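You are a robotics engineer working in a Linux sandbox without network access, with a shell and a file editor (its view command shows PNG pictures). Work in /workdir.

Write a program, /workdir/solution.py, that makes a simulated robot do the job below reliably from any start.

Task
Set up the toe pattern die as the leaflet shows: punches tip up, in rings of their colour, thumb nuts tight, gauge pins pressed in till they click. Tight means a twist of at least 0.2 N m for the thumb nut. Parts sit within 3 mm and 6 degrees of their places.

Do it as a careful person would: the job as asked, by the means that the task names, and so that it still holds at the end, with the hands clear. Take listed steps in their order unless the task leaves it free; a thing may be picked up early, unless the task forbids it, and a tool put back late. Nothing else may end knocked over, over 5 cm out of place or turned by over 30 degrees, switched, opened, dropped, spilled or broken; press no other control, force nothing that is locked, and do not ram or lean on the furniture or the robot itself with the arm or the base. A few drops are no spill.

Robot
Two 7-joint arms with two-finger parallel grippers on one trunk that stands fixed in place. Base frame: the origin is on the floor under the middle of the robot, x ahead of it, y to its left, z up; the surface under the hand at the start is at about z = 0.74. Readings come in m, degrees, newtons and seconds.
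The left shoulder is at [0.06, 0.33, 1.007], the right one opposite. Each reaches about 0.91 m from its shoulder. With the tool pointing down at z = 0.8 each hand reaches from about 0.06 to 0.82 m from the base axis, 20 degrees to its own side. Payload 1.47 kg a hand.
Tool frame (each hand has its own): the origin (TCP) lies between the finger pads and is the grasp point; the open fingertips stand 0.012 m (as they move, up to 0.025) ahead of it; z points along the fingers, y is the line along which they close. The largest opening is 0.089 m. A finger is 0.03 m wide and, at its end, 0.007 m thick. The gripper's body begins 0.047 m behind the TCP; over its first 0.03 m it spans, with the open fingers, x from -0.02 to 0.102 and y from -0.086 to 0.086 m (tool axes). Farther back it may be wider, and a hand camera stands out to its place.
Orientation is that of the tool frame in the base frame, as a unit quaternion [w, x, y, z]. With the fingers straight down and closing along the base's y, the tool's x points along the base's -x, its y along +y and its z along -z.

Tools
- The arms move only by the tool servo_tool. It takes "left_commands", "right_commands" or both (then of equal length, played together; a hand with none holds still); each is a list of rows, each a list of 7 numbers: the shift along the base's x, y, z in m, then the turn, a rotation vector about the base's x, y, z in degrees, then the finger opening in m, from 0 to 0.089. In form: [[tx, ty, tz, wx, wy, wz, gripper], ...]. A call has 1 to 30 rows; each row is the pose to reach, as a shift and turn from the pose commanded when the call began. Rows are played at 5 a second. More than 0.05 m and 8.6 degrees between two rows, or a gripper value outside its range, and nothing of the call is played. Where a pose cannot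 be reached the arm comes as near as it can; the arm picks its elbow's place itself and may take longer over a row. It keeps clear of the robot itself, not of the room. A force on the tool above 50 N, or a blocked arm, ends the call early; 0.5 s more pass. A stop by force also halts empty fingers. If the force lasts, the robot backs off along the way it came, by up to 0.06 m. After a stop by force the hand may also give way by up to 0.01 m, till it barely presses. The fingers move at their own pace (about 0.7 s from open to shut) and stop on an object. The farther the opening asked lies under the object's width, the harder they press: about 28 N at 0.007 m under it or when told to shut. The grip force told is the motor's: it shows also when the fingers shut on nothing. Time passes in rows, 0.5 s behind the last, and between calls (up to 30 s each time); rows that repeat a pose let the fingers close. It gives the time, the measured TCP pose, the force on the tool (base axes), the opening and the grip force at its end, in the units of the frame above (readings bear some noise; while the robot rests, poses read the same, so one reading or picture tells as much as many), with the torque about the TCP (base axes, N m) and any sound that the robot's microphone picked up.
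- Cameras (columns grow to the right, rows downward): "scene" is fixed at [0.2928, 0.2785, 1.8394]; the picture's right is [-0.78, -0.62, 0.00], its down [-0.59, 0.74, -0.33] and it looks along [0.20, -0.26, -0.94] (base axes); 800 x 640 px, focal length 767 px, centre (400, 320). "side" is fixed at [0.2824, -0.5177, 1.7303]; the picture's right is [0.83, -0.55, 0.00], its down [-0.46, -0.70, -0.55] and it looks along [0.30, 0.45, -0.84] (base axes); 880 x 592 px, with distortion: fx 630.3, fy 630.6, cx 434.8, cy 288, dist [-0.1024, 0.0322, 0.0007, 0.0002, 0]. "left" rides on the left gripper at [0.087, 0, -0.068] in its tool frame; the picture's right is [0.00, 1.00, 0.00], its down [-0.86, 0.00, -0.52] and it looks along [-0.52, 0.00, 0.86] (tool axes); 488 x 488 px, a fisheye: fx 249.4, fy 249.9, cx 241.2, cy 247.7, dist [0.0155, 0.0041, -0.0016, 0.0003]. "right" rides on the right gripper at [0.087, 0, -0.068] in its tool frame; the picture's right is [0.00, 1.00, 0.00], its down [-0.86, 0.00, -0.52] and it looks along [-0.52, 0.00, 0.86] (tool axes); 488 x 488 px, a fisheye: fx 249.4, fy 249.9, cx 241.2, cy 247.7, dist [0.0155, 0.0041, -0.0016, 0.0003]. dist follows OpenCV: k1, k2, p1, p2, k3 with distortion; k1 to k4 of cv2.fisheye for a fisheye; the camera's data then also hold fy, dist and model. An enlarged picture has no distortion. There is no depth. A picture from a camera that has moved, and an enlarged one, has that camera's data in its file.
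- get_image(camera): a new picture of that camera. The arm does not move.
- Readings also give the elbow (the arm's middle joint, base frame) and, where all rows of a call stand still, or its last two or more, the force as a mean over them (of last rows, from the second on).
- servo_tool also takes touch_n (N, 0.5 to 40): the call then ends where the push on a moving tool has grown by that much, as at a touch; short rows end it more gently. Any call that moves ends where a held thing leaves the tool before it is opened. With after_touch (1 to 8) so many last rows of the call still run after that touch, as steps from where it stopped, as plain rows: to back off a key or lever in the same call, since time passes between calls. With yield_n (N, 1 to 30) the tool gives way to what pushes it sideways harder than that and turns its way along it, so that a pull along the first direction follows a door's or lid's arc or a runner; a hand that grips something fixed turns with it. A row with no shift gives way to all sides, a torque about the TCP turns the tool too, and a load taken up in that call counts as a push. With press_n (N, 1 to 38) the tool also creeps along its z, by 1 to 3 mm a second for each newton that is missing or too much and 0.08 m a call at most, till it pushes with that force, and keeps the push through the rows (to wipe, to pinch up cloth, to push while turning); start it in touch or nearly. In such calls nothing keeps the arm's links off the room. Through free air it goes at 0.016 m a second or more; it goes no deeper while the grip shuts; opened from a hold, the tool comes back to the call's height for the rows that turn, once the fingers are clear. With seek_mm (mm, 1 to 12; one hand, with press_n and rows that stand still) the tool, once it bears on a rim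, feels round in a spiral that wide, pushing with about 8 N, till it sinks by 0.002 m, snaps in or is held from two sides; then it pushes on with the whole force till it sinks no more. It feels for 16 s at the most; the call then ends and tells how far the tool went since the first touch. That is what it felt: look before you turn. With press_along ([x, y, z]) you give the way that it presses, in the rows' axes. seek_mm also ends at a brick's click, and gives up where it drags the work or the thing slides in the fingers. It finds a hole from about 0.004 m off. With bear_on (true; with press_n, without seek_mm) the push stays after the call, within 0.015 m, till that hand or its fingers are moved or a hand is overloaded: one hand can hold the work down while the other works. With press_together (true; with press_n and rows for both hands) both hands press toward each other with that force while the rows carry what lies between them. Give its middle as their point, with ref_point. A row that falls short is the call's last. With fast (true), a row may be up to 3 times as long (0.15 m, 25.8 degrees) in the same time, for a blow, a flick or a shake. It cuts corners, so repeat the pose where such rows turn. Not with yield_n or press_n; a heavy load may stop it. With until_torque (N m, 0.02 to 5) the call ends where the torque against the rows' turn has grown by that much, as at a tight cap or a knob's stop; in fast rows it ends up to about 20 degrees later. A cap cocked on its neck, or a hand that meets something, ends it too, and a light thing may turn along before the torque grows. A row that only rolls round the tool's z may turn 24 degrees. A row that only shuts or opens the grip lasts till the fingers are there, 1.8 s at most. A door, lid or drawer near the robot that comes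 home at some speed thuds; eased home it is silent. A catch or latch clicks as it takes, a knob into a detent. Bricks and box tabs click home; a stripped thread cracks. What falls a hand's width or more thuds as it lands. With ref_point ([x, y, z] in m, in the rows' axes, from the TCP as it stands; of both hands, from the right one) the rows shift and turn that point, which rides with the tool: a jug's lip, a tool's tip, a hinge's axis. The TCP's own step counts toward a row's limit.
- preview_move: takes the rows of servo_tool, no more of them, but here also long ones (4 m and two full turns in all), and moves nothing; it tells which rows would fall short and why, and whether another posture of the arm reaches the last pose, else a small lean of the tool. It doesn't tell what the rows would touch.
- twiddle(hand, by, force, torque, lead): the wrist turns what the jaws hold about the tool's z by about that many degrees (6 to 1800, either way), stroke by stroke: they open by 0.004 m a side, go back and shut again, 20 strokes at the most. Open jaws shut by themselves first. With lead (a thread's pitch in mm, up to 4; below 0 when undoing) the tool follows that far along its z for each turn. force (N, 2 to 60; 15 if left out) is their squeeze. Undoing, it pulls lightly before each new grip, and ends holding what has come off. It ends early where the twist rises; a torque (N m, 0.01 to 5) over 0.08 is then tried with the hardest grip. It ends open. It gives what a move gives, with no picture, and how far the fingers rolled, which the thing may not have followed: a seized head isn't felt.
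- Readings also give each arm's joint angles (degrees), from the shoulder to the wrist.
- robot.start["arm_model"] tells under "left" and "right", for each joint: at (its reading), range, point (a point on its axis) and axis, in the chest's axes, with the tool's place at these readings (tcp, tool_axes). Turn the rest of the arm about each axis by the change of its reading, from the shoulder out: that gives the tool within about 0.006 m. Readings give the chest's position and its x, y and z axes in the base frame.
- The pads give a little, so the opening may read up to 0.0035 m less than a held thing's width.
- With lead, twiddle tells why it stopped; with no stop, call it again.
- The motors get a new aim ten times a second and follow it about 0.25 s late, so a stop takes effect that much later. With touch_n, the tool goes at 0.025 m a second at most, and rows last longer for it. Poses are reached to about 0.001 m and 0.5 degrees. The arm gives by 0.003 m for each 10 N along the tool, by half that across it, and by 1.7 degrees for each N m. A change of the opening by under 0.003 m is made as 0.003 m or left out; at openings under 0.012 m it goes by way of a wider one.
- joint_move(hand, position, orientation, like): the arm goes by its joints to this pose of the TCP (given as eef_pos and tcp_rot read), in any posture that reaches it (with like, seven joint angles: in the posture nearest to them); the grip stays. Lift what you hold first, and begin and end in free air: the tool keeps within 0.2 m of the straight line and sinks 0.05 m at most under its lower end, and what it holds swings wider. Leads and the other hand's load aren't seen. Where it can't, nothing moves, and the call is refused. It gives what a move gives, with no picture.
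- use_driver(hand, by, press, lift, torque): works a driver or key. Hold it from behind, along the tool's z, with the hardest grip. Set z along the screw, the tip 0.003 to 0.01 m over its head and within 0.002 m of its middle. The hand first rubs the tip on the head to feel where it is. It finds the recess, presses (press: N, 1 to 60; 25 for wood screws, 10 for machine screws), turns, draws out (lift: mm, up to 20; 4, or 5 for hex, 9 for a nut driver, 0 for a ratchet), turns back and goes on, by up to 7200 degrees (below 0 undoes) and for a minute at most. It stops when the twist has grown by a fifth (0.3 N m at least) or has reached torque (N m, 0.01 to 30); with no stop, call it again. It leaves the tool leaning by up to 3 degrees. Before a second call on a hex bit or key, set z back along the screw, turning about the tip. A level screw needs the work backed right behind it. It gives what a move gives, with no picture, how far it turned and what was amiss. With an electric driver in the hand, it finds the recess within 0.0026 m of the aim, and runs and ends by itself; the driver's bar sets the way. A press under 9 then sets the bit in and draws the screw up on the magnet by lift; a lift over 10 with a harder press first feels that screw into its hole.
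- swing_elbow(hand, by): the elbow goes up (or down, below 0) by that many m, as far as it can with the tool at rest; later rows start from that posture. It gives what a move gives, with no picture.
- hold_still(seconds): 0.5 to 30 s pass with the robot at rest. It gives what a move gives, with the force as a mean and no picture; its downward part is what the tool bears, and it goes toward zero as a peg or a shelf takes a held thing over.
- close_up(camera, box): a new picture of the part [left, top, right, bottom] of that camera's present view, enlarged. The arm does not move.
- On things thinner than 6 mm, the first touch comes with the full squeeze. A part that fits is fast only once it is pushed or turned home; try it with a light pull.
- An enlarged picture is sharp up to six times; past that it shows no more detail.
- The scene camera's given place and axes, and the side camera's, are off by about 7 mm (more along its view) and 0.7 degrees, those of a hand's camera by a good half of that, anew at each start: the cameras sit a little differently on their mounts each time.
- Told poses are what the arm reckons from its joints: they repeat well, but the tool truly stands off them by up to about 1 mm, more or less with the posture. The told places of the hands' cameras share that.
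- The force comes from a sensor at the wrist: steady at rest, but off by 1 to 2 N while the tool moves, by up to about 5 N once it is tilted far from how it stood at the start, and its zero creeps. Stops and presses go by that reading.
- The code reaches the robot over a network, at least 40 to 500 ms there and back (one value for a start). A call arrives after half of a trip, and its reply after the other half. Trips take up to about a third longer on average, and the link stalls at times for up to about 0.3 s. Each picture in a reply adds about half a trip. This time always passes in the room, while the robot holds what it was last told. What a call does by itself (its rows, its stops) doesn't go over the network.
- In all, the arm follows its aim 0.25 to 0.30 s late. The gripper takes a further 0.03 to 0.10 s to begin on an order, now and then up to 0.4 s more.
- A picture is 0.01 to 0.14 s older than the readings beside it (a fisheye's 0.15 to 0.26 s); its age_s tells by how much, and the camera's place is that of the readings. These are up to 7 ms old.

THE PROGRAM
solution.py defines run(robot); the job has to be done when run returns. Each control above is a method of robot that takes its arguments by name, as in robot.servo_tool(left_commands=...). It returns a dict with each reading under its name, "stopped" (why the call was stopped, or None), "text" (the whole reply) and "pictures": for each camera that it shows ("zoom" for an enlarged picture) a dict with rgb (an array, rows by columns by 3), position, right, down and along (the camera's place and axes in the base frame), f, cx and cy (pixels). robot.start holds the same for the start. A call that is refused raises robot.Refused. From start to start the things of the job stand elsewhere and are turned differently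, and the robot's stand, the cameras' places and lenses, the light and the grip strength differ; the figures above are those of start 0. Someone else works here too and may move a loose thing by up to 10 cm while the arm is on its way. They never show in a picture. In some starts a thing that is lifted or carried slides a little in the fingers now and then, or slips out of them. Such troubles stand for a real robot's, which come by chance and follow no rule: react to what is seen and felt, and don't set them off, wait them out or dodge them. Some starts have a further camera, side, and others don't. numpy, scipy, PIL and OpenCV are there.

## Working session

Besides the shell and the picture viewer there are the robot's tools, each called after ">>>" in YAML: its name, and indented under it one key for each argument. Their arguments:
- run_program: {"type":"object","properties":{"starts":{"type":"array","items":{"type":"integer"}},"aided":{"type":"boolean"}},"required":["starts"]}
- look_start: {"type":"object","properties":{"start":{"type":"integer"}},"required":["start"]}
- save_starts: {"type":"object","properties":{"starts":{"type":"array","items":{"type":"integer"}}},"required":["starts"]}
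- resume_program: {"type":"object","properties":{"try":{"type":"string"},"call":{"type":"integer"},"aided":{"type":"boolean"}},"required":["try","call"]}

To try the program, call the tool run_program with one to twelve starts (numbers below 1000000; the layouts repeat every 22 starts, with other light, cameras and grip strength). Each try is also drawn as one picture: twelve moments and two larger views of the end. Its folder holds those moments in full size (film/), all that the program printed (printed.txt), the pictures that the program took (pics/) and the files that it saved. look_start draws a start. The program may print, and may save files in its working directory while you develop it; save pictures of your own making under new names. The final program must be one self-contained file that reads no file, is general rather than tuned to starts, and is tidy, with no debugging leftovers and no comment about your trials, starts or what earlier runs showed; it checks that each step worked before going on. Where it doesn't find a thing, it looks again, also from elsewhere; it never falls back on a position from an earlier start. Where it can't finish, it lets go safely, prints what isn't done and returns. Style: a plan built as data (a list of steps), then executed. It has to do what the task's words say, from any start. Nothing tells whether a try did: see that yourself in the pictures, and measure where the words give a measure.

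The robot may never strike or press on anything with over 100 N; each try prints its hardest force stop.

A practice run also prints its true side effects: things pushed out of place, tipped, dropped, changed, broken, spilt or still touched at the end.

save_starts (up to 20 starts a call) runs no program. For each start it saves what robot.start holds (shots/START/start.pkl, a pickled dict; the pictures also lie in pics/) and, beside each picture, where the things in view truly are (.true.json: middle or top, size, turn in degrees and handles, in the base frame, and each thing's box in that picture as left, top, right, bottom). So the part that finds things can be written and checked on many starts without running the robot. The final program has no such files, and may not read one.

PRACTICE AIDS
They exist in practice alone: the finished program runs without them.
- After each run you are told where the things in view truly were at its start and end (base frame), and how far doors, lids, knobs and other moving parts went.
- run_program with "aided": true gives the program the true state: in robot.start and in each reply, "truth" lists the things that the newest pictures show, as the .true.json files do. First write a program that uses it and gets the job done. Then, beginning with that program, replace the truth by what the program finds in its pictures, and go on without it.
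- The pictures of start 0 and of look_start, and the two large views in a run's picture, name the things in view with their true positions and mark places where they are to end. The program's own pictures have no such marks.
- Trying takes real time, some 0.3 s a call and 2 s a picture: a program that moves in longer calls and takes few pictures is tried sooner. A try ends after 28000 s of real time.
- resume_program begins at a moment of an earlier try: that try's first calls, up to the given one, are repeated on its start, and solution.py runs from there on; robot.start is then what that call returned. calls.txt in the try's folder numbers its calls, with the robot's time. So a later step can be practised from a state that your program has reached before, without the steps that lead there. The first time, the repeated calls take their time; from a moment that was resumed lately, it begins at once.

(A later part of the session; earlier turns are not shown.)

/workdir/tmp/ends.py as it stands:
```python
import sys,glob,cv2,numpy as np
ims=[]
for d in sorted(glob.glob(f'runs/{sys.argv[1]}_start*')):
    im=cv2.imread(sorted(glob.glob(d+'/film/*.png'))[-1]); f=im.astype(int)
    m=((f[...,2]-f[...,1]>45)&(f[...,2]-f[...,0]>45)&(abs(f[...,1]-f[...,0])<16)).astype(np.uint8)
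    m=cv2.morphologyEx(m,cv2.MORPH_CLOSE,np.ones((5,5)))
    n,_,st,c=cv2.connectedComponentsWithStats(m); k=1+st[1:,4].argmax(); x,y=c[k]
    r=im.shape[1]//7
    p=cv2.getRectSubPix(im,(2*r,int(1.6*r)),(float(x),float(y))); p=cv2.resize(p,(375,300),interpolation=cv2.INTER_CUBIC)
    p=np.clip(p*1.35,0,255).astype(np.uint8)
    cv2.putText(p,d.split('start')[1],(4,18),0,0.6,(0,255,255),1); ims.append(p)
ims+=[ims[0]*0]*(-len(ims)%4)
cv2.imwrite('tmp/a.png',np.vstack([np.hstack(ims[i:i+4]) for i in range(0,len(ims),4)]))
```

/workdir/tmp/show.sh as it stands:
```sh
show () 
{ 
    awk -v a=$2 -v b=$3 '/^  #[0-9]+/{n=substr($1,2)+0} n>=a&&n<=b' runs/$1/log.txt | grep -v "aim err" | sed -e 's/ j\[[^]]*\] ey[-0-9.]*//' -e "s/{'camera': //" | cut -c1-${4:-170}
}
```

View /workdir/tmp/a.png

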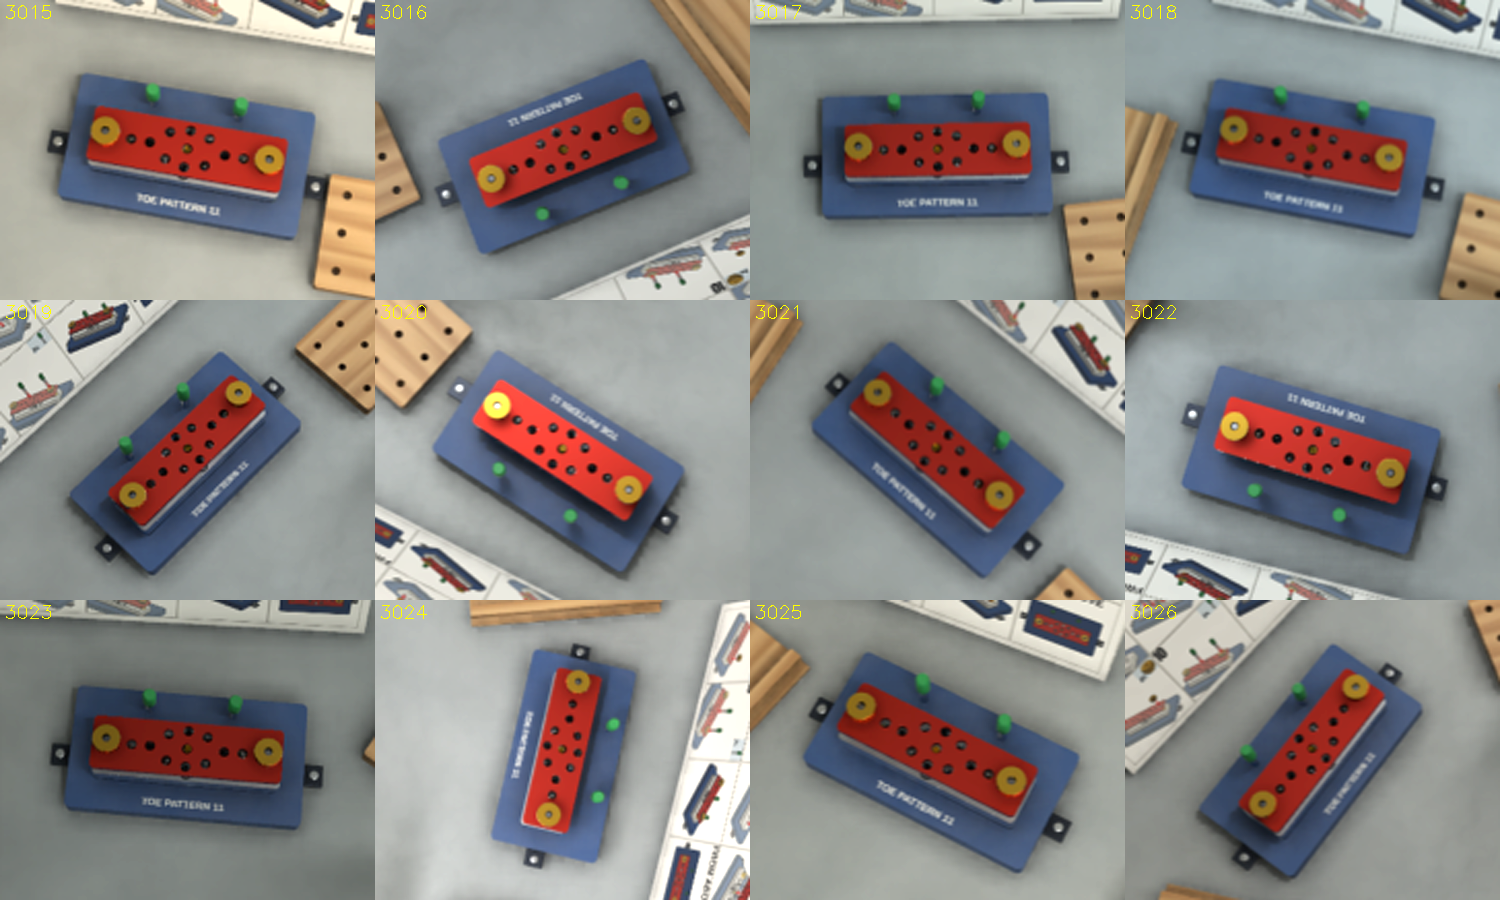

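>>> run_program:
  starts: [40117,40118,40119,40120,40121,40122,40123,40124,40125,40126,40127,40128]

```text
start 40117: the program ran to its end; ended at 1397 s after 520 calls; force stops 0; side effects: none; picture: runs/041_start40117/film.png
truly, at the start (base frame, m): backing plate middle [0.648, 0.322, 0.762], turned -102.0 degrees; punch holder middle [0.736, 0.303, 0.769], turned -102.0 degrees; stripper plate middle [0.56, 0.34, 0.763], turned -102.0 degrees; large punch middle [0.687, -0.299, 0.765], turned -100.0 degrees; medium punch middle [0.662, -0.213, 0.765], turned -100.0 degrees; medium punch middle [0.68, -0.339, 0.765], turned -100.0 degrees; medium punch middle [0.733, -0.267, 0.765], turned -100.0 degrees; medium punch middle [0.633, -0.371, 0.765], turned -100.0 degrees; small punch middle [0.655, -0.253, 0.765], turned -100.0 degrees; small punch middle [0.647, -0.292, 0.765], turned -100.0 degrees; small punch middle [0.64, -0.331, 0.765], turned -100.0 degrees; small punch middle [0.701, -0.221, 0.765], turned -100.0 degrees; small punch middle [0.694, -0.26, 0.765], turned -100.0 degrees; small punch middle [0.672, -0.378, 0.765], turned -100.0 degrees; urethane spring middle [0.599, 0.062, 0.748], turned 146.0 degrees; urethane spring middle [0.502, -0.207, 0.748], turned 93.0 degrees
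truly, at the end (base frame, m): backing plate middle [0.717, 0.04, 0.762], turned -90.0 degrees; punch holder middle [0.717, 0.039, 0.773], turned -90.0 degrees; stripper plate middle [0.717, 0.04, 0.801], turned -90.0 degrees; large punch middle [0.717, 0.039, 0.784], turned -75.0 degrees; medium punch middle [0.698, 0.039, 0.784], turned -89.0 degrees; medium punch middle [0.717, 0.077, 0.784], turned -76.0 degrees; medium punch middle [0.717, 0.001, 0.784], turned -90.0 degrees; medium punch middle [0.736, 0.039, 0.784], turned -76.0 degrees; small punch middle [0.731, 0.059, 0.784], turned -74.0 degrees; small punch middle [0.717, 0.096, 0.784], turned -25.0 degrees; small punch middle [0.718, -0.017, 0.784], turned -84.0 degrees; small punch middle [0.704, 0.019, 0.784], turned -69.0 degrees; small punch middle [0.703, 0.059, 0.784], turned -41.0 degrees; small punch middle [0.732, 0.019, 0.784], turned -46.0 degrees; urethane spring middle [0.717, 0.122, 0.79], turned 110.0 degrees; urethane spring middle [0.718, -0.042, 0.79], turned 123.0 degrees
Setback: the spring is not where it should be
The die is set up.

start 40118: the program ran to its end; ended at 1150 s after 451 calls; force stops 0; side effects: none; picture: runs/041_start40118/film.png
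truly, at the start (base frame, m): backing plate middle [0.571, 0.179, 0.762], turned -67.0 degrees; punch holder middle [0.653, 0.215, 0.769], turned -67.0 degrees; stripper plate middle [0.488, 0.143, 0.763], turned -67.0 degrees; large punch middle [0.539, -0.375, 0.765], turned -124.0 degrees; medium punch middle [0.55, -0.286, 0.765], turned -124.0 degrees; medium punch middle [0.517, -0.408, 0.765], turned -124.0 degrees; medium punch middle [0.595, -0.363, 0.765], turned -124.0 degrees; medium punch middle [0.462, -0.419, 0.765], turned -124.0 degrees; small punch middle [0.528, -0.319, 0.765], turned -124.0 degrees; small punch middle [0.506, -0.352, 0.765], turned -124.0 degrees; small punch middle [0.484, -0.386, 0.765], turned -124.0 degrees; small punch middle [0.583, -0.308, 0.765], turned -124.0 degrees; small punch middle [0.561, -0.341, 0.765], turned -124.0 degrees; small punch middle [0.495, -0.441, 0.765], turned -124.0 degrees; urethane spring middle [0.7, -0.312, 0.748], turned 25.0 degrees; urethane spring middle [0.81, -0.401, 0.748], turned -14.0 degrees
truly, at the end (base frame, m): backing plate middle [0.667, -0.061, 0.762], turned -90.0 degrees; punch holder middle [0.667, -0.06, 0.773], turned -90.0 degrees; stripper plate middle [0.667, -0.06, 0.801], turned -90.0 degrees; large punch middle [0.667, -0.061, 0.784], turned -91.0 degrees; medium punch middle [0.667, -0.022, 0.784], turned -105.0 degrees; medium punch middle [0.648, -0.061, 0.784], turned -90.0 degrees; medium punch middle [0.667, -0.099, 0.784], turned -89.0 degrees; medium punch middle [0.686, -0.061, 0.784], turned -75.0 degrees; small punch middle [0.681, -0.08, 0.784], turned -45.0 degrees; small punch middle [0.667, -0.004, 0.784], turned -31.0 degrees; small punch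 middle [0.667, -0.117, 0.784], turned -30.0 degrees; small punch middle [0.653, -0.08, 0.784], turned -15.0 degrees; small punch middle [0.654, -0.04, 0.784], turned -60.0 degrees; small punch middle [0.681, -0.04, 0.784], turned 0.0 degrees; urethane spring middle [0.667, 0.022, 0.79], turned 85.0 degrees; urethane spring middle [0.667, -0.142, 0.79], turned 60.0 degrees
The die is set up.

start 40119: the program ran to its end; ended at 1129 s after 464 calls; force stops 0; side effects: none; picture: runs/041_start40119/film.png
truly, at the start (base frame, m): backing plate middle [0.688, 0.43, 0.762], turned -94.0 degrees; punch holder middle [0.778, 0.424, 0.769], turned -94.0 degrees; stripper plate middle [0.598, 0.437, 0.763], turned -94.0 degrees; large punch middle [0.488, -0.185, 0.765], turned -91.0 degrees; medium punch middle [0.449, -0.104, 0.765], turned -91.0 degrees; medium punch middle [0.487, -0.225, 0.765], turned -91.0 degrees; medium punch middle [0.528, -0.145, 0.765], turned -91.0 degrees; medium punch middle [0.447, -0.264, 0.765], turned -91.0 degrees; small punch middle [0.448, -0.144, 0.765], turned -91.0 degrees; small punch middle [0.448, -0.184, 0.765], turned -91.0 degrees; small punch middle [0.447, -0.224, 0.765], turned -91.0 degrees; small punch middle [0.489, -0.105, 0.765], turned -91.0 degrees; small punch middle [0.488, -0.145, 0.765], turned -91.0 degrees; small punch middle [0.487, -0.265, 0.765], turned -91.0 degrees; urethane spring middle [0.534, 0.079, 0.748], turned 7.0 degrees; urethane spring middle [0.751, -0.236, 0.748], turned -13.0 degrees
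truly, at the end (base frame, m): backing plate middle [0.617, 0.09, 0.762], turned -90.0 degrees; punch holder middle [0.617, 0.09, 0.773], turned -90.0 degrees; stripper plate middle [0.618, 0.09, 0.801], turned -90.0 degrees; large punch middle [0.618, 0.09, 0.784], turned -60.0 degrees; medium punch middle [0.618, 0.127, 0.784], turned -46.0 degrees; medium punch middle [0.598, 0.09, 0.784], turned -74.0 degrees; medium punch middle [0.617, 0.052, 0.784], turned -74.0 degrees; medium punch middle [0.636, 0.09, 0.784], turned -75.0 degrees; small punch middle [0.632, 0.07, 0.784], turned -48.0 degrees; small punch middle [0.632, 0.11, 0.784], turned -68.0 degrees; small punch middle [0.617, 0.033, 0.784], turned -15.0 degrees; small punch middle [0.618, 0.147, 0.784], turned -90.0 degrees; small punch middle [0.603, 0.07, 0.784], turned -15.0 degrees; small punch middle [0.603, 0.11, 0.784], turned -45.0 degrees; urethane spring middle [0.617, 0.172, 0.79], turned -68.0 degrees; urethane spring middle [0.617, 0.008, 0.79], turned 46.0 degrees
The die is set up.

start 40120: the program ran to its end; ended at 1345 s after 562 calls; force stops 0; side effects: none; picture: runs/041_start40120/film.png
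truly, at the start (base frame, m): backing plate middle [0.527, 0.37, 0.762], turned -121.0 degrees; punch holder middle [0.604, 0.324, 0.769], turned -121.0 degrees; stripper plate middle [0.449, 0.416, 0.763], turned -121.0 degrees; large punch middle [0.492, -0.271, 0.765], turned -90.0 degrees; medium punch middle [0.452, -0.191, 0.765], turned -90.0 degrees; medium punch middle [0.493, -0.311, 0.765], turned -90.0 degrees; medium punch middle [0.532, -0.231, 0.765], turned -90.0 degrees; medium punch middle [0.453, -0.351, 0.765], turned -90.0 degrees; small punch middle [0.452, -0.231, 0.765], turned -90.0 degrees; small punch middle [0.452, -0.271, 0.765], turned -90.0 degrees; small punch middle [0.453, -0.311, 0.765], turned -90.0 degrees; small punch middle [0.492, -0.191, 0.765], turned -90.0 degrees; small punch middle [0.492, -0.231, 0.765], turned -90.0 degrees; small punch middle [0.493, -0.351, 0.765], turned -90.0 degrees; urethane spring middle [0.484, 0.047, 0.748], turned -148.0 degrees; urethane spring middle [0.406, -0.092, 0.748], turned -158.0 degrees
truly, at the end (base frame, m): backing plate middle [0.617, 0.041, 0.762], turned -90.0 degrees; punch holder middle [0.618, 0.04, 0.773], turned -90.0 degrees; stripper plate middle [0.617, 0.04, 0.801], turned -90.0 degrees; large punch middle [0.618, 0.04, 0.784], turned -60.0 degrees; medium punch middle [0.598, 0.04, 0.784], turned -90.0 degrees; medium punch middle [0.618, 0.078, 0.784], turned -60.0 degrees; medium punch middle [0.617, 0.001, 0.784], turned -74.0 degrees; medium punch middle [0.636, 0.04, 0.784], turned -75.0 degrees; small punch middle [0.618, -0.017, 0.784], turned 167.0 degrees; small punch middle [0.632, 0.06, 0.784], turned 1.0 degrees; small punch middle [0.618, 0.097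, 0.784], turned 0.0 degrees; small punch middle [0.604, 0.019, 0.784], turned 1.0 degrees; small punch middle [0.603, 0.059, 0.784], turned -29.0 degrees; small punch middle [0.631, 0.02, 0.784], turned -16.0 degrees; urethane spring middle [0.617, 0.122, 0.79], turned -178.0 degrees; urethane spring middle [0.617, -0.042, 0.79], turned 172.0 degrees
Setback: the gauge pin slipped out of the fingers
The die is set up.

start 40121: the program ran to its end; ended at 1440 s after 644 calls; force stops 0; side effects: none; picture: runs/041_start40121/film.png
truly, at the start (base frame, m): backing plate middle [0.646, 0.291, 0.762], turned -82.0 degrees; punch holder middle [0.735, 0.303, 0.769], turned -82.0 degrees; stripper plate middle [0.557, 0.279, 0.763], turned -82.0 degrees; large punch middle [0.582, -0.321, 0.765], turned -77.0 degrees; medium punch middle [0.525, -0.252, 0.765], turned -77.0 degrees; medium punch middle [0.592, -0.36, 0.765], turned -77.0 degrees; medium punch middle [0.612, -0.273, 0.765], turned -77.0 degrees; medium punch middle [0.562, -0.408, 0.765], turned -77.0 degrees; small punch middle [0.534, -0.291, 0.765], turned -77.0 degrees; small punch middle [0.543, -0.33, 0.765], turned -77.0 degrees; small punch middle [0.553, -0.369, 0.765], turned -77.0 degrees; small punch middle [0.564, -0.243, 0.765], turned -77.0 degrees; small punch middle [0.573, -0.282, 0.765], turned -77.0 degrees; small punch middle [0.601, -0.399, 0.765], turned -77.0 degrees; urethane spring middle [0.927, -0.384, 0.748], turned 128.0 degrees; urethane spring middle [0.756, -0.124, 0.748], turned -179.0 degrees
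truly, at the end (base frame, m): backing plate middle [0.667, -0.01, 0.762], turned -90.0 degrees; punch holder middle [0.667, -0.01, 0.773], turned -90.0 degrees; stripper plate middle [0.667, -0.01, 0.801], turned -90.0 degrees; large punch middle [0.667, -0.01, 0.784], turned -45.0 degrees; medium punch middle [0.686, -0.01, 0.784], turned -59.0 degrees; medium punch middle [0.648, -0.01, 0.784], turned -45.0 degrees; medium punch middle [0.667, -0.048, 0.784], turned -60.0 degrees; medium punch middle [0.667, 0.028, 0.784], turned -48.0 degrees; small punch middle [0.681, 0.01, 0.784], turned -51.0 degrees; small punch middle [0.667, 0.047, 0.784], turned 14.0 degrees; small punch middle [0.667, -0.067, 0.784], turned 14.0 degrees; small punch middle [0.681, -0.03, 0.784], turned -14.0 degrees; small punch middle [0.653, 0.01, 0.784], turned -14.0 degrees; small punch middle [0.653, -0.03, 0.784], turned 30.0 degrees; urethane spring middle [0.666, -0.092, 0.79], turned -112.0 degrees; urethane spring middle [0.667, 0.072, 0.79], turned -121.0 degrees
Setback: the thumb nut slipped out of the fingers
Setback: the thumb nut slipped out of the fingers
The die is set up.

start 40122: the program ran to its end; ended at 1204 s after 468 calls; force stops 0; side effects: none; picture: runs/041_start40122/film.png
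truly, at the start (base frame, m): backing plate middle [0.669, 0.2, 0.762], turned -78.0 degrees; punch holder middle [0.757, 0.219, 0.769], turned -78.0 degrees; stripper plate middle [0.581, 0.181, 0.763], turned -78.0 degrees; large punch middle [0.53, -0.418, 0.765], turned -109.0 degrees; medium punch middle [0.517, -0.33, 0.765], turned -109.0 degrees; medium punch middle [0.517, -0.456, 0.765], turned -109.0 degrees; medium punch middle [0.58, -0.393, 0.765], turned -109.0 degrees; medium punch middle [0.466, -0.482, 0.765], turned -109.0 degrees; small punch middle [0.505, -0.368, 0.765], turned -109.0 degrees; small punch middle [0.492, -0.406, 0.765], turned -109.0 degrees; small punch middle [0.479, -0.444, 0.765], turned -109.0 degrees; small punch middle [0.555, -0.343, 0.765], turned -109.0 degrees; small punch middle [0.542, -0.381, 0.765], turned -109.0 degrees; small punch middle [0.504, -0.494, 0.765], turned -109.0 degrees; urethane spring middle [0.779, -0.117, 0.748], turned -31.0 degrees; urethane spring middle [0.717, -0.611, 0.748], turned 141.0 degrees
truly, at the end (base frame, m): backing plate middle [0.667, -0.109, 0.762], turned -90.0 degrees; punch holder middle [0.668, -0.11, 0.773], turned -90.0 degrees; stripper plate middle [0.667, -0.11, 0.801], turned -90.0 degrees; large punch middle [0.667, -0.11, 0.784], turned -77.0 degrees; medium punch middle [0.649, -0.11, 0.784], turned -90.0 degrees; medium punch middle [0.667, -0.072, 0.784], turned -60.0 degrees; medium punch middle [0.668, -0.148, 0.784], turned -90.0 degrees; medium punch middle [0.686, -0.111, 0.784], turned -76.0 degrees; small punch middle [0.668, -0.167, 0.784], turned 165.0 degrees; small punch middle [0.681, -0.09, 0.784], turned 1.0 degrees; small punch middle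 [0.667, -0.053, 0.784], turned 0.0 degrees; small punch middle [0.654, -0.131, 0.784], turned 0.0 degrees; small punch middle [0.654, -0.09, 0.784], turned -29.0 degrees; small punch middle [0.681, -0.131, 0.784], turned -15.0 degrees; urethane spring middle [0.667, -0.192, 0.79], turned 30.0 degrees; urethane spring middle [0.667, -0.028, 0.79], turned -130.0 degrees
The die is set up.

start 40123: the program ran to its end; ended at 1276 s after 496 calls; force stops 0; side effects: none; picture: runs/041_start40123/film.png
truly, at the start (base frame, m): backing plate middle [0.639, 0.312, 0.762], turned -86.0 degrees; punch holder middle [0.729, 0.318, 0.769], turned -86.0 degrees; stripper plate middle [0.55, 0.306, 0.763], turned -86.0 degrees; large punch middle [0.708, -0.317, 0.765], turned -80.0 degrees; medium punch middle [0.655, -0.245, 0.765], turned -80.0 degrees; medium punch middle [0.715, -0.356, 0.765], turned -80.0 degrees; medium punch middle [0.741, -0.271, 0.765], turned -80.0 degrees; medium punch middle [0.682, -0.402, 0.765], turned -80.0 degrees; small punch middle [0.662, -0.284, 0.765], turned -80.0 degrees; small punch middle [0.669, -0.323, 0.765], turned -80.0 degrees; small punch middle [0.675, -0.363, 0.765], turned -80.0 degrees; small punch middle [0.695, -0.238, 0.765], turned -80.0 degrees; small punch middle [0.701, -0.277, 0.765], turned -80.0 degrees; small punch middle [0.721, -0.396, 0.765], turned -80.0 degrees; urethane spring middle [0.815, 0.018, 0.748], turned -14.0 degrees; urethane spring middle [0.826, -0.315, 0.748], turned 56.0 degrees
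truly, at the end (base frame, m): backing plate middle [0.717, -0.011, 0.762], turned -90.0 degrees; punch holder middle [0.717, -0.01, 0.773], turned -90.0 degrees; stripper plate middle [0.718, -0.011, 0.801], turned -90.0 degrees; large punch middle [0.717, -0.01, 0.784], turned -45.0 degrees; medium punch middle [0.736, -0.01, 0.784], turned -94.0 degrees; medium punch middle [0.717, 0.028, 0.784], turned -46.0 degrees; medium punch middle [0.717, -0.048, 0.784], turned -75.0 degrees; medium punch middle [0.698, -0.01, 0.784], turned -60.0 degrees; small punch middle [0.717, -0.067, 0.784], turned 180.0 degrees; small punch middle [0.73, 0.01, 0.784], turned -48.0 degrees; small punch middle [0.717, 0.047, 0.784], turned -11.0 degrees; small punch middle [0.731, -0.03, 0.784], turned -15.0 degrees; small punch middle [0.703, -0.03, 0.784], turned -60.0 degrees; small punch middle [0.702, 0.01, 0.784], turned -15.0 degrees; urethane spring middle [0.717, -0.093, 0.79], turned -44.0 degrees; urethane spring middle [0.718, 0.072, 0.79], turned 101.0 degrees
Setback: the thumb nut slipped out of the fingers
Setback: the thumb nut is not where it should be
The die is set up.

start 40124: the program ran to its end; ended at 1224 s after 472 calls; force stops 0; side effects: none; picture: runs/041_start40124/film.png
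truly, at the start (base frame, m): backing plate middle [0.638, 0.319, 0.762], turned -63.0 degrees; punch holder middle [0.719, 0.359, 0.769], turned -63.0 degrees; stripper plate middle [0.558, 0.279, 0.763], turned -63.0 degrees; large punch middle [0.598, -0.281, 0.765], turned -91.0 degrees; medium punch middle [0.559, -0.2, 0.765], turned -91.0 degrees; medium punch middle [0.597, -0.321, 0.765], turned -91.0 degrees; medium punch middle [0.639, -0.242, 0.765], turned -91.0 degrees; medium punch middle [0.557, -0.36, 0.765], turned -91.0 degrees; small punch middle [0.559, -0.24, 0.765], turned -91.0 degrees; small punch middle [0.558, -0.28, 0.765], turned -91.0 degrees; small punch middle [0.557, -0.32, 0.765], turned -91.0 degrees; small punch middle [0.599, -0.201, 0.765], turned -91.0 degrees; small punch middle [0.599, -0.241, 0.765], turned -91.0 degrees; small punch middle [0.597, -0.361, 0.765], turned -91.0 degrees; urethane spring middle [0.557, 0.02, 0.748], turned 12.0 degrees; urethane spring middle [0.497, -0.081, 0.748], turned -163.0 degrees
truly, at the end (base frame, m): backing plate middle [0.667, 0.039, 0.762], turned -90.0 degrees; punch holder middle [0.666, 0.04, 0.773], turned -90.0 degrees; stripper plate middle [0.667, 0.04, 0.801], turned -90.0 degrees; large punch middle [0.666, 0.04, 0.784], turned -60.0 degrees; medium punch middle [0.647, 0.04, 0.784], turned -89.0 degrees; medium punch middle [0.666, 0.078, 0.784], turned -60.0 degrees; medium punch middle [0.667, 0.002, 0.784], turned -74.0 degrees; medium punch middle [0.686, 0.04, 0.784], turned -60.0 degrees; small punch middle [0.667, -0.017, 0.784], turned -14.0 degrees; small punch middle [0.681, 0.06, 0.784], turned -61.0 degrees; small punch middle [0.666, 0.097, 0.784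], turned 0.0 degrees; small punch middle [0.653, 0.06, 0.784], turned -45.0 degrees; small punch middle [0.653, 0.02, 0.784], turned 1.0 degrees; small punch middle [0.68, 0.02, 0.784], turned -15.0 degrees; urethane spring middle [0.667, 0.122, 0.79], turned -17.0 degrees; urethane spring middle [0.667, -0.042, 0.79], turned -133.0 degrees
The die is set up.

start 40125: the program ran to its end; ended at 1200 s after 496 calls; force stops 0; side effects: none; picture: runs/041_start40125/film.png
truly, at the start (base frame, m): backing plate middle [0.668, 0.263, 0.762], turned -96.0 degrees; punch holder middle [0.757, 0.253, 0.769], turned -96.0 degrees; stripper plate middle [0.578, 0.273, 0.763], turned -96.0 degrees; large punch middle [0.581, -0.362, 0.765], turned -84.0 degrees; medium punch middle [0.534, -0.286, 0.765], turned -84.0 degrees; medium punch middle [0.585, -0.402, 0.765], turned -84.0 degrees; medium punch middle [0.617, -0.318, 0.765], turned -84.0 degrees; medium punch middle [0.549, -0.445, 0.765], turned -84.0 degrees; small punch middle [0.538, -0.326, 0.765], turned -84.0 degrees; small punch middle [0.541, -0.366, 0.765], turned -84.0 degrees; small punch middle [0.545, -0.406, 0.765], turned -84.0 degrees; small punch middle [0.574, -0.282, 0.765], turned -84.0 degrees; small punch middle [0.577, -0.322, 0.765], turned -84.0 degrees; small punch middle [0.589, -0.442, 0.765], turned -84.0 degrees; urethane spring middle [0.584, -0.069, 0.748], turned -158.0 degrees; urethane spring middle [0.802, -0.527, 0.748], turned 179.0 degrees
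truly, at the end (base frame, m): backing plate middle [0.667, -0.06, 0.762], turned -90.0 degrees; punch holder middle [0.667, -0.061, 0.773], turned -90.0 degrees; stripper plate middle [0.667, -0.06, 0.801], turned -90.0 degrees; large punch middle [0.667, -0.061, 0.784], turned -45.0 degrees; medium punch middle [0.686, -0.06, 0.784], turned -60.0 degrees; medium punch middle [0.667, -0.022, 0.784], turned -46.0 degrees; medium punch middle [0.667, -0.099, 0.784], turned -76.0 degrees; medium punch middle [0.648, -0.061, 0.784], turned -46.0 degrees; small punch middle [0.667, -0.118, 0.784], turned 180.0 degrees; small punch middle [0.681, -0.041, 0.784], turned 29.0 degrees; small punch middle [0.667, -0.004, 0.784], turned 14.0 degrees; small punch middle [0.681, -0.08, 0.784], turned -15.0 degrees; small punch middle [0.653, -0.04, 0.784], turned -30.0 degrees; small punch middle [0.653, -0.081, 0.784], turned 30.0 degrees; urethane spring middle [0.667, 0.022, 0.79], turned 142.0 degrees; urethane spring middle [0.667, -0.142, 0.79], turned 150.0 degrees
Setback: the thumb nut is not where it should be
The die is set up.

start 40126: the program ran to its end; ended at 1210 s after 466 calls; force stops 0; side effects: none; picture: runs/041_start40126/film.png
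truly, at the start (base frame, m): backing plate middle [0.567, 0.324, 0.762], turned -63.0 degrees; punch holder middle [0.647, 0.365, 0.769], turned -63.0 degrees; stripper plate middle [0.487, 0.283, 0.763], turned -63.0 degrees; large punch middle [0.454, -0.246, 0.765], turned -118.0 degrees; medium punch middle [0.456, -0.157, 0.765], turned -118.0 degrees; medium punch middle [0.435, -0.281, 0.765], turned -118.0 degrees; medium punch middle [0.508, -0.23, 0.765], turned -118.0 degrees; medium punch middle [0.381, -0.298, 0.765], turned -118.0 degrees; small punch middle [0.437, -0.192, 0.765], turned -118.0 degrees; small punch middle [0.419, -0.227, 0.765], turned -118.0 degrees; small punch middle [0.4, -0.262, 0.765], turned -118.0 degrees; small punch middle [0.492, -0.176, 0.765], turned -118.0 degrees; small punch middle [0.473, -0.211, 0.765], turned -118.0 degrees; small punch middle [0.416, -0.317, 0.765], turned -118.0 degrees; urethane spring middle [0.804, -0.275, 0.748], turned -67.0 degrees; urethane spring middle [0.526, 0.003, 0.748], turned -150.0 degrees
truly, at the end (base frame, m): backing plate middle [0.617, -0.01, 0.762], turned -90.0 degrees; punch holder middle [0.617, -0.01, 0.773], turned -90.0 degrees; stripper plate middle [0.618, -0.011, 0.801], turned -90.0 degrees; large punch middle [0.616, -0.01, 0.784], turned -103.0 degrees; medium punch middle [0.617, 0.028, 0.784], turned -105.0 degrees; medium punch middle [0.597, -0.01, 0.784], turned -90.0 degrees; medium punch middle [0.616, -0.049, 0.784], turned -105.0 degrees; medium punch middle [0.636, -0.01, 0.784], turned -105.0 degrees; small punch middle [0.631, -0.03, 0.784], turned -60.0 degrees; small punch middle [0.631, 0.01, 0.784], turned -30.0 degrees; small punch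 middle [0.617, -0.067, 0.784], turned 135.0 degrees; small punch middle [0.603, -0.03, 0.784], turned -30.0 degrees; small punch middle [0.602, 0.01, 0.784], turned -60.0 degrees; small punch middle [0.617, 0.046, 0.784], turned -30.0 degrees; urethane spring middle [0.617, -0.092, 0.79], turned 8.0 degrees; urethane spring middle [0.617, 0.071, 0.79], turned 180.0 degrees
The die is set up.

start 40127: the program ran to its end; ended at 1270 s after 474 calls; force stops 0; side effects: none; picture: runs/041_start40127/film.png
truly, at the start (base frame, m): backing plate middle [0.724, 0.317, 0.762], turned -88.0 degrees; punch holder middle [0.813, 0.32, 0.769], turned -88.0 degrees; stripper plate middle [0.634, 0.314, 0.763], turned -88.0 degrees; large punch middle [0.491, -0.314, 0.765], turned -97.0 degrees; medium punch middle [0.462, -0.229, 0.765], turned -97.0 degrees; medium punch middle [0.486, -0.353, 0.765], turned -97.0 degrees; medium punch middle [0.536, -0.279, 0.765], turned -97.0 degrees; medium punch middle [0.442, -0.388, 0.765], turned -97.0 degrees; small punch middle [0.457, -0.269, 0.765], turned -97.0 degrees; small punch middle [0.452, -0.309, 0.765], turned -97.0 degrees; small punch middle [0.447, -0.348, 0.765], turned -97.0 degrees; small punch middle [0.501, -0.234, 0.765], turned -97.0 degrees; small punch middle [0.496, -0.274, 0.765], turned -97.0 degrees; small punch middle [0.481, -0.393, 0.765], turned -97.0 degrees; urethane spring middle [0.882, -0.335, 0.748], turned 46.0 degrees; urethane spring middle [0.622, -0.375, 0.748], turned -170.0 degrees
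truly, at the end (base frame, m): backing plate middle [0.617, -0.01, 0.762], turned -90.0 degrees; punch holder middle [0.617, -0.01, 0.773], turned -90.0 degrees; stripper plate middle [0.617, -0.01, 0.801], turned -90.0 degrees; large punch middle [0.617, -0.009, 0.784], turned -76.0 degrees; medium punch middle [0.598, -0.01, 0.784], turned -75.0 degrees; medium punch middle [0.616, 0.028, 0.784], turned -61.0 degrees; medium punch middle [0.618, -0.047, 0.784], turned -74.0 degrees; medium punch middle [0.636, -0.009, 0.784], turned -75.0 degrees; small punch middle [0.616, 0.047, 0.784], turned -14.0 degrees; small punch middle [0.631, 0.01, 0.784], turned 1.0 degrees; small punch middle [0.618, -0.066, 0.784], turned -179.0 degrees; small punch middle [0.604, -0.029, 0.784], turned 2.0 degrees; small punch middle [0.603, 0.01, 0.784], turned -29.0 degrees; small punch middle [0.631, -0.029, 0.784], turned -15.0 degrees; urethane spring middle [0.617, -0.092, 0.79], turned 137.0 degrees; urethane spring middle [0.617, 0.072, 0.79], turned -108.0 degrees
The die is set up.

start 40128: the program ran to its end; ended at 1108 s after 497 calls; force stops 0; side effects: none; picture: runs/041_start40128/film.png
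truly, at the start (base frame, m): backing plate middle [0.619, 0.324, 0.762], turned -63.0 degrees; punch holder middle [0.699, 0.365, 0.769], turned -63.0 degrees; stripper plate middle [0.539, 0.283, 0.763], turned -63.0 degrees; large punch middle [0.57, -0.307, 0.765], turned -90.0 degrees; medium punch middle [0.53, -0.227, 0.765], turned -90.0 degrees; medium punch middle [0.57, -0.347, 0.765], turned -90.0 degrees; medium punch middle [0.61, -0.267, 0.765], turned -90.0 degrees; medium punch middle [0.53, -0.387, 0.765], turned -90.0 degrees; small punch middle [0.53, -0.267, 0.765], turned -90.0 degrees; small punch middle [0.53, -0.307, 0.765], turned -90.0 degrees; small punch middle [0.53, -0.347, 0.765], turned -90.0 degrees; small punch middle [0.57, -0.227, 0.765], turned -90.0 degrees; small punch middle [0.57, -0.267, 0.765], turned -90.0 degrees; small punch middle [0.57, -0.387, 0.765], turned -90.0 degrees; urethane spring middle [0.72, 0.017, 0.748], turned 61.0 degrees; urethane spring middle [0.685, -0.157, 0.748], turned 120.0 degrees
truly, at the end (base frame, m): backing plate middle [0.617, -0.01, 0.762], turned -90.0 degrees; punch holder middle [0.618, -0.01, 0.773], turned -90.0 degrees; stripper plate middle [0.618, -0.01, 0.801], turned -90.0 degrees; large punch middle [0.617, -0.009, 0.784], turned -59.0 degrees; medium punch middle [0.637, -0.01, 0.784], turned -75.0 degrees; medium punch middle [0.618, 0.028, 0.784], turned -60.0 degrees; medium punch middle [0.617, -0.048, 0.784], turned -59.0 degrees; medium punch middle [0.599, -0.01, 0.784], turned -60.0 degrees; small punch middle [0.632, 0.011, 0.784], turned 2.0 degrees; small punch middle [0.618, -0.067, 0.784], turned -180.0 degrees; small punch middle [0.618, 0.048, 0.784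], turned 0.0 degrees; small punch middle [0.632, -0.03, 0.784], turned -30.0 degrees; small punch middle [0.604, -0.03, 0.784], turned 15.0 degrees; small punch middle [0.604, 0.011, 0.784], turned -15.0 degrees; urethane spring middle [0.617, -0.093, 0.79], turned 61.0 degrees; urethane spring middle [0.617, 0.071, 0.79], turned 75.0 degrees
Setback: the thumb nut is not where it should be
The die is set up.
```

```bash
cd /workdir; python3 tmp/ends.py 041; cmp solution.py runs/041_start40128/solution.py && echo same; for d in runs/041_*; do echo -n "$(grep -c twiddle $d/calls.txt) "; done
```

```text
same
7 7 6 6 6 6 6 7 7 6 6 6 
```

View /workdir/tmp/a.png

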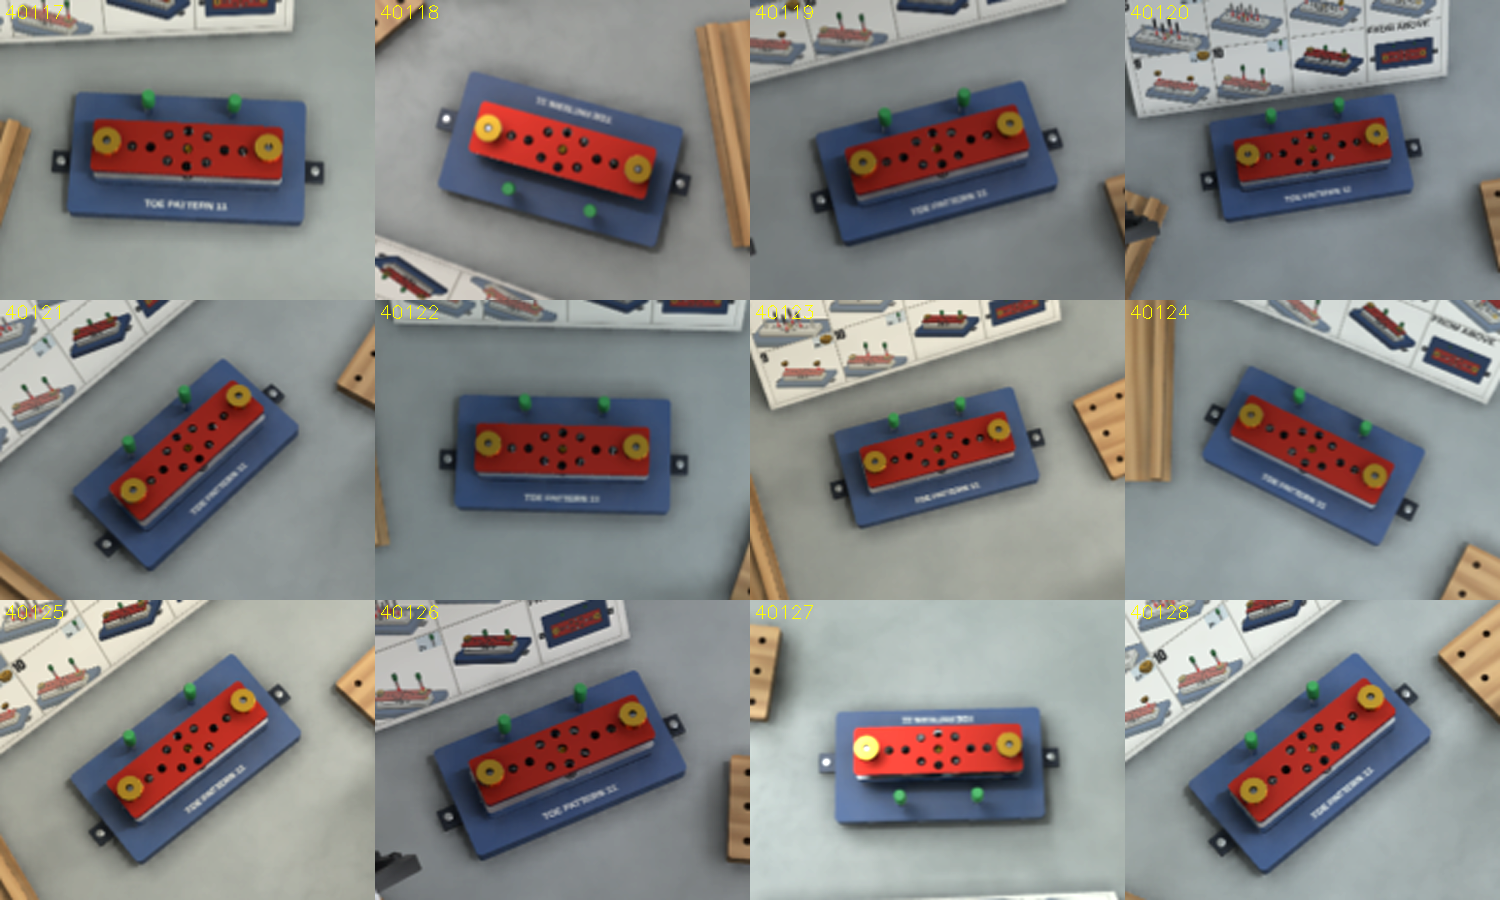

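```bash
cd /workdir; for d in runs/03[0-9]_* runs/02[5-9]_* runs/04[01]_*; do if ! grep -q "PDROP={[^}]*0\.[0-9]" $d/solution.py; then grep -h "slipped" $d/printed.txt | sed "s|^|$(basename $d) |"; fi; done | sed 's/Setback: the //; s/ slipped out of the fingers//' | tr '\n' ';' | cut -c1-2500; echo; . tmp/show.sh; for r in 039_start3003 039_start3007 039_start3014; do n=$(grep -m1 slipped runs/$r/printed.txt | sed 's/#\([0-9]*\).*/\1/'); echo $r; show $r $((n-4)) $n 150; done
```

```text
033_start2036 #97 backing plate;037_start2051 #133 medium punch;037_start2051 #355 spring;039_start3003 #169 medium punch;039_start3004 #211 small punch;039_start3007 #313 spring;039_start3007 #379 thumb nut;039_start3009 #151 medium punch;039_start3009 #350 small punch;039_start3009 #501 thumb nut;039_start3014 #113 medium punch;039_start3014 #409 thumb nut;027_start2015 #301 setback the small punch;027_start2019 #144 setback the small punch;040_start3017 thumb nut;040_start3017 thumb nut;040_start3019 small punch;040_start3020 thumb nut;040_start3025 thumb nut;041_start40120 gauge pin;041_start40121 thumb nut;041_start40121 thumb nut;041_start40123 thumb nut;

039_start3003
  #165 t303 servo r 2  p[727.3, -269.4, 813.8] g20.0 F[-0.3, 0.2, 0.0] 
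  #166 t305 servo r 6 {'touch_n': 5} p[727.3, -269.4, 792.6] g20.0 F[0.2, 0.4, 0.4] 
  #167 t306 servo r 3  p[727.3, -269.4, 792.7] g8.0 F[0.2, 0.2, 0.3] 
  #168 t308 servo r 3  p[727.0, -269.6, 814.4] g8.0 F[0.3, 0.1, -0.1] 
  #169 t314 servo r 30  p[717.9, -110.6, 814.0] g0.0 F[0.3, 0.1, 0.1] ['stopped in row 29 (right hand): the held thing left the tool; the commanded po
>> Setback: the medium punch slipped out of the fingers
039_start3007
  #309 t616 servo r 2  p[914.1, -384.6, 791.3] g36.7 F[0.2, 0.5, 0.6] 
  #310 t618 servo r 6 {'touch_n': 5} p[914.1, -384.5, 768.8] g36.7 F[0.4, 0.6, 0.3] 
  #311 t620 servo r 3  p[914.0, -384.6, 768.9] g20.8 F[0.4, 0.5, 0.8] 
  #312 t621 servo r 3  p[913.7, -384.4, 790.4] g20.8 F[0.3, 0.5, 0.2] 
  #313 t624 servo r 30  p[859.3, -337.4, 782.1] g0.0 F[0.4, 0.2, 0.5] ['stopped in row 9 (right hand): the held thing left the tool; the commanded pos
>> Setback: the spring slipped out of the fingers
039_start3014
  #109 t197 servo r 2  p[534.8, -224.4, 814.9] g19.6 F[-0.1, -0.4, 0.1] 
  #110 t199 servo r 6 {'touch_n': 5} p[535.2, -224.9, 793.3] g19.6 F[-0.3, -0.4, 0.0] 
  #111 t200 servo r 3  p[535.2, -224.9, 793.3] g7.9 F[-0.3, -0.6, 0.1] 
  #112 t202 servo r 3  p[534.7, -225.1, 815.2] g7.9 F[0.0, -0.5, -0.6] 
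  #113 t204 servo r 30  p[569.3, -152.9, 811.2] g0.0 F[-0.4, -0.3, -0.4] ['stopped in row 12 (right hand): the held thing left the tool; the commanded
>> Setback: the medium punch slipped out of the fingers
```

```bash
cd /workdir; . tmp/show.sh; for a in "039_start3007 379" "039_start3009 501" "039_start3014 409"; do set -- $a; echo $1; show $1 $(($2-6)) $2 175 | grep -v "close_up"; done; for r in 040_start3017 040_start3020 040_start3025 041_start40121 041_start40123; do echo $r; awk '{printf "%s:%s ", $1, substr($4,1,1)} END{print ""}' runs/$r/calls.txt | tr ' ' '\n' | grep ":t" | tr '\n' ' '; echo; done
```

```text
039_start3007
  #373 t757 servo r 15  p[734.7, -179.9, 816.7] g44.3 F[-0.3, 0.0, 0.3] 
    f0374_189_thumb_nut sup 0.82/118 at [736.92, -180.35, 739.89] yaw -0.00 d [1.01, -0.77, -0.11, -0.05, -0.06, 0.0]
    f0374_190_thumb_nut sup 0.32/149 at [736.93, -180.35, 757.96] yaw 180.00 d [1.03, 0.77, 0.04, -0.05, 0.03, -0.0]
  #375 t759 servo r 2  p[735.3, -180.6, 793.0] g44.3 F[-0.4, 0.5, 0.3] 
  #376 t761 servo r 6 {'touch_n': 5} p[735.3, -181.3, 771.7] g44.3 F[-0.4, 0.7, 0.0] 
  #377 t762 servo r 3  p[735.4, -181.2, 772.0] g26.7 F[-0.5, 0.8, 0.2] 
  #378 t764 servo r 3  p[735.2, -180.3, 793.3] g26.7 F[-0.6, 0.1, -0.8] 
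  #379 t767 servo r 30  p[721.2, -130.2, 842.6] g0.0 F[-0.5, 0.0, -0.1] ['stopped in row 10 (right hand): the held thing left the tool; the commanded pose is now the measured 
>> Setback: the thumb nut slipped out of the fingers
039_start3009
  #495 t924 servo l 12  p[610.9, -154.9, 816.2] g44.8 F[1.1, 1.3, 0.9] 
    f0496_259_thumb_nut sup 0.72/118 at [615.39, -159.26, 739.7] yaw 0.00 d [-0.1, 0.55, -0.3, -0.04, 0.0, 0.0]
    f0496_260_thumb_nut sup 0.32/152 at [615.45, -159.32, 757.96] yaw -180.00 d [-0.04, -0.49, 0.04, -0.03, 0.01, -0.0]
  #497 t926 servo l 2  p[611.0, -155.6, 794.0] g44.8 F[1.2, 1.3, 0.6] 
  #498 t929 servo l 6 {'touch_n': 5} p[611.1, -154.2, 770.6] g44.8 F[1.0, 1.3, 0.8] 
  #499 t930 servo l 3  p[611.1, -154.4, 770.9] g26.8 F[0.9, 1.3, 1.0] 
  #500 t932 servo l 3  p[610.6, -154.8, 792.1] g26.8 F[1.3, 1.3, 0.0] 
  #501 t933 servo l 30  p[621.4, -132.7, 796.4] g0.0 F[1.1, 1.2, 0.8] ['stopped in row 5 (left hand): the held thing left the tool; the commanded pose is now the measured one'
>> Setback: the thumb nut slipped out of the fingers
039_start3014
  #403 t866 servo r 12  p[670.3, -459.0, 816.7] g45.2 F[-0.4, -0.2, -0.2] 
    f0404_200_thumb_nut sup 0.91/118 at [670.36, -459.05, 739.79] yaw -0.00 d [-0.09, -0.16, -0.21, -0.01, -0.07, 0.0]
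    f0404_201_thumb_nut sup 0.29/150 at [670.46, -459.09, 757.98] yaw 180.00 d [0.01, 0.2, 0.02, 0.02, 0.01, -0.0]
  #405 t867 servo r 2  p[669.9, -459.7, 793.9] g45.2 F[-0.2, 0.0, 0.2] 
  #406 t869 servo r 6 {'touch_n': 5} p[670.2, -458.9, 771.7] g45.2 F[-0.6, -0.2, 0.1] 
  #407 t870 servo r 3  p[670.2, -458.9, 771.7] g26.8 F[-0.5, 0.0, 0.1] 
  #408 t872 servo r 3  p[670.1, -459.2, 793.5] g26.8 F[-0.3, 0.0, -0.6] 
  #409 t874 servo r 30  p[662.2, -405.2, 785.3] g0.0 F[-0.6, -0.2, 0.2] ['stopped in row 7 (right hand): the held thing left the tool; the commanded pose is now the measured o
>> Setback: the thumb nut slipped out of the fingers
040_start3017
410:t 411:t 412:t 459:t 460:t 461:t 
040_start3020
402:t 403:t 404:t 448:t 449:t 450:t 
040_start3025
445:t 446:t 447:t 489:t 490:t 491:t 
041_start40121
544:t 545:t 546:t 575:t 576:t 577:t 
041_start40123
406:t 407:t 408:t 433:t 434:t 435:t 
```

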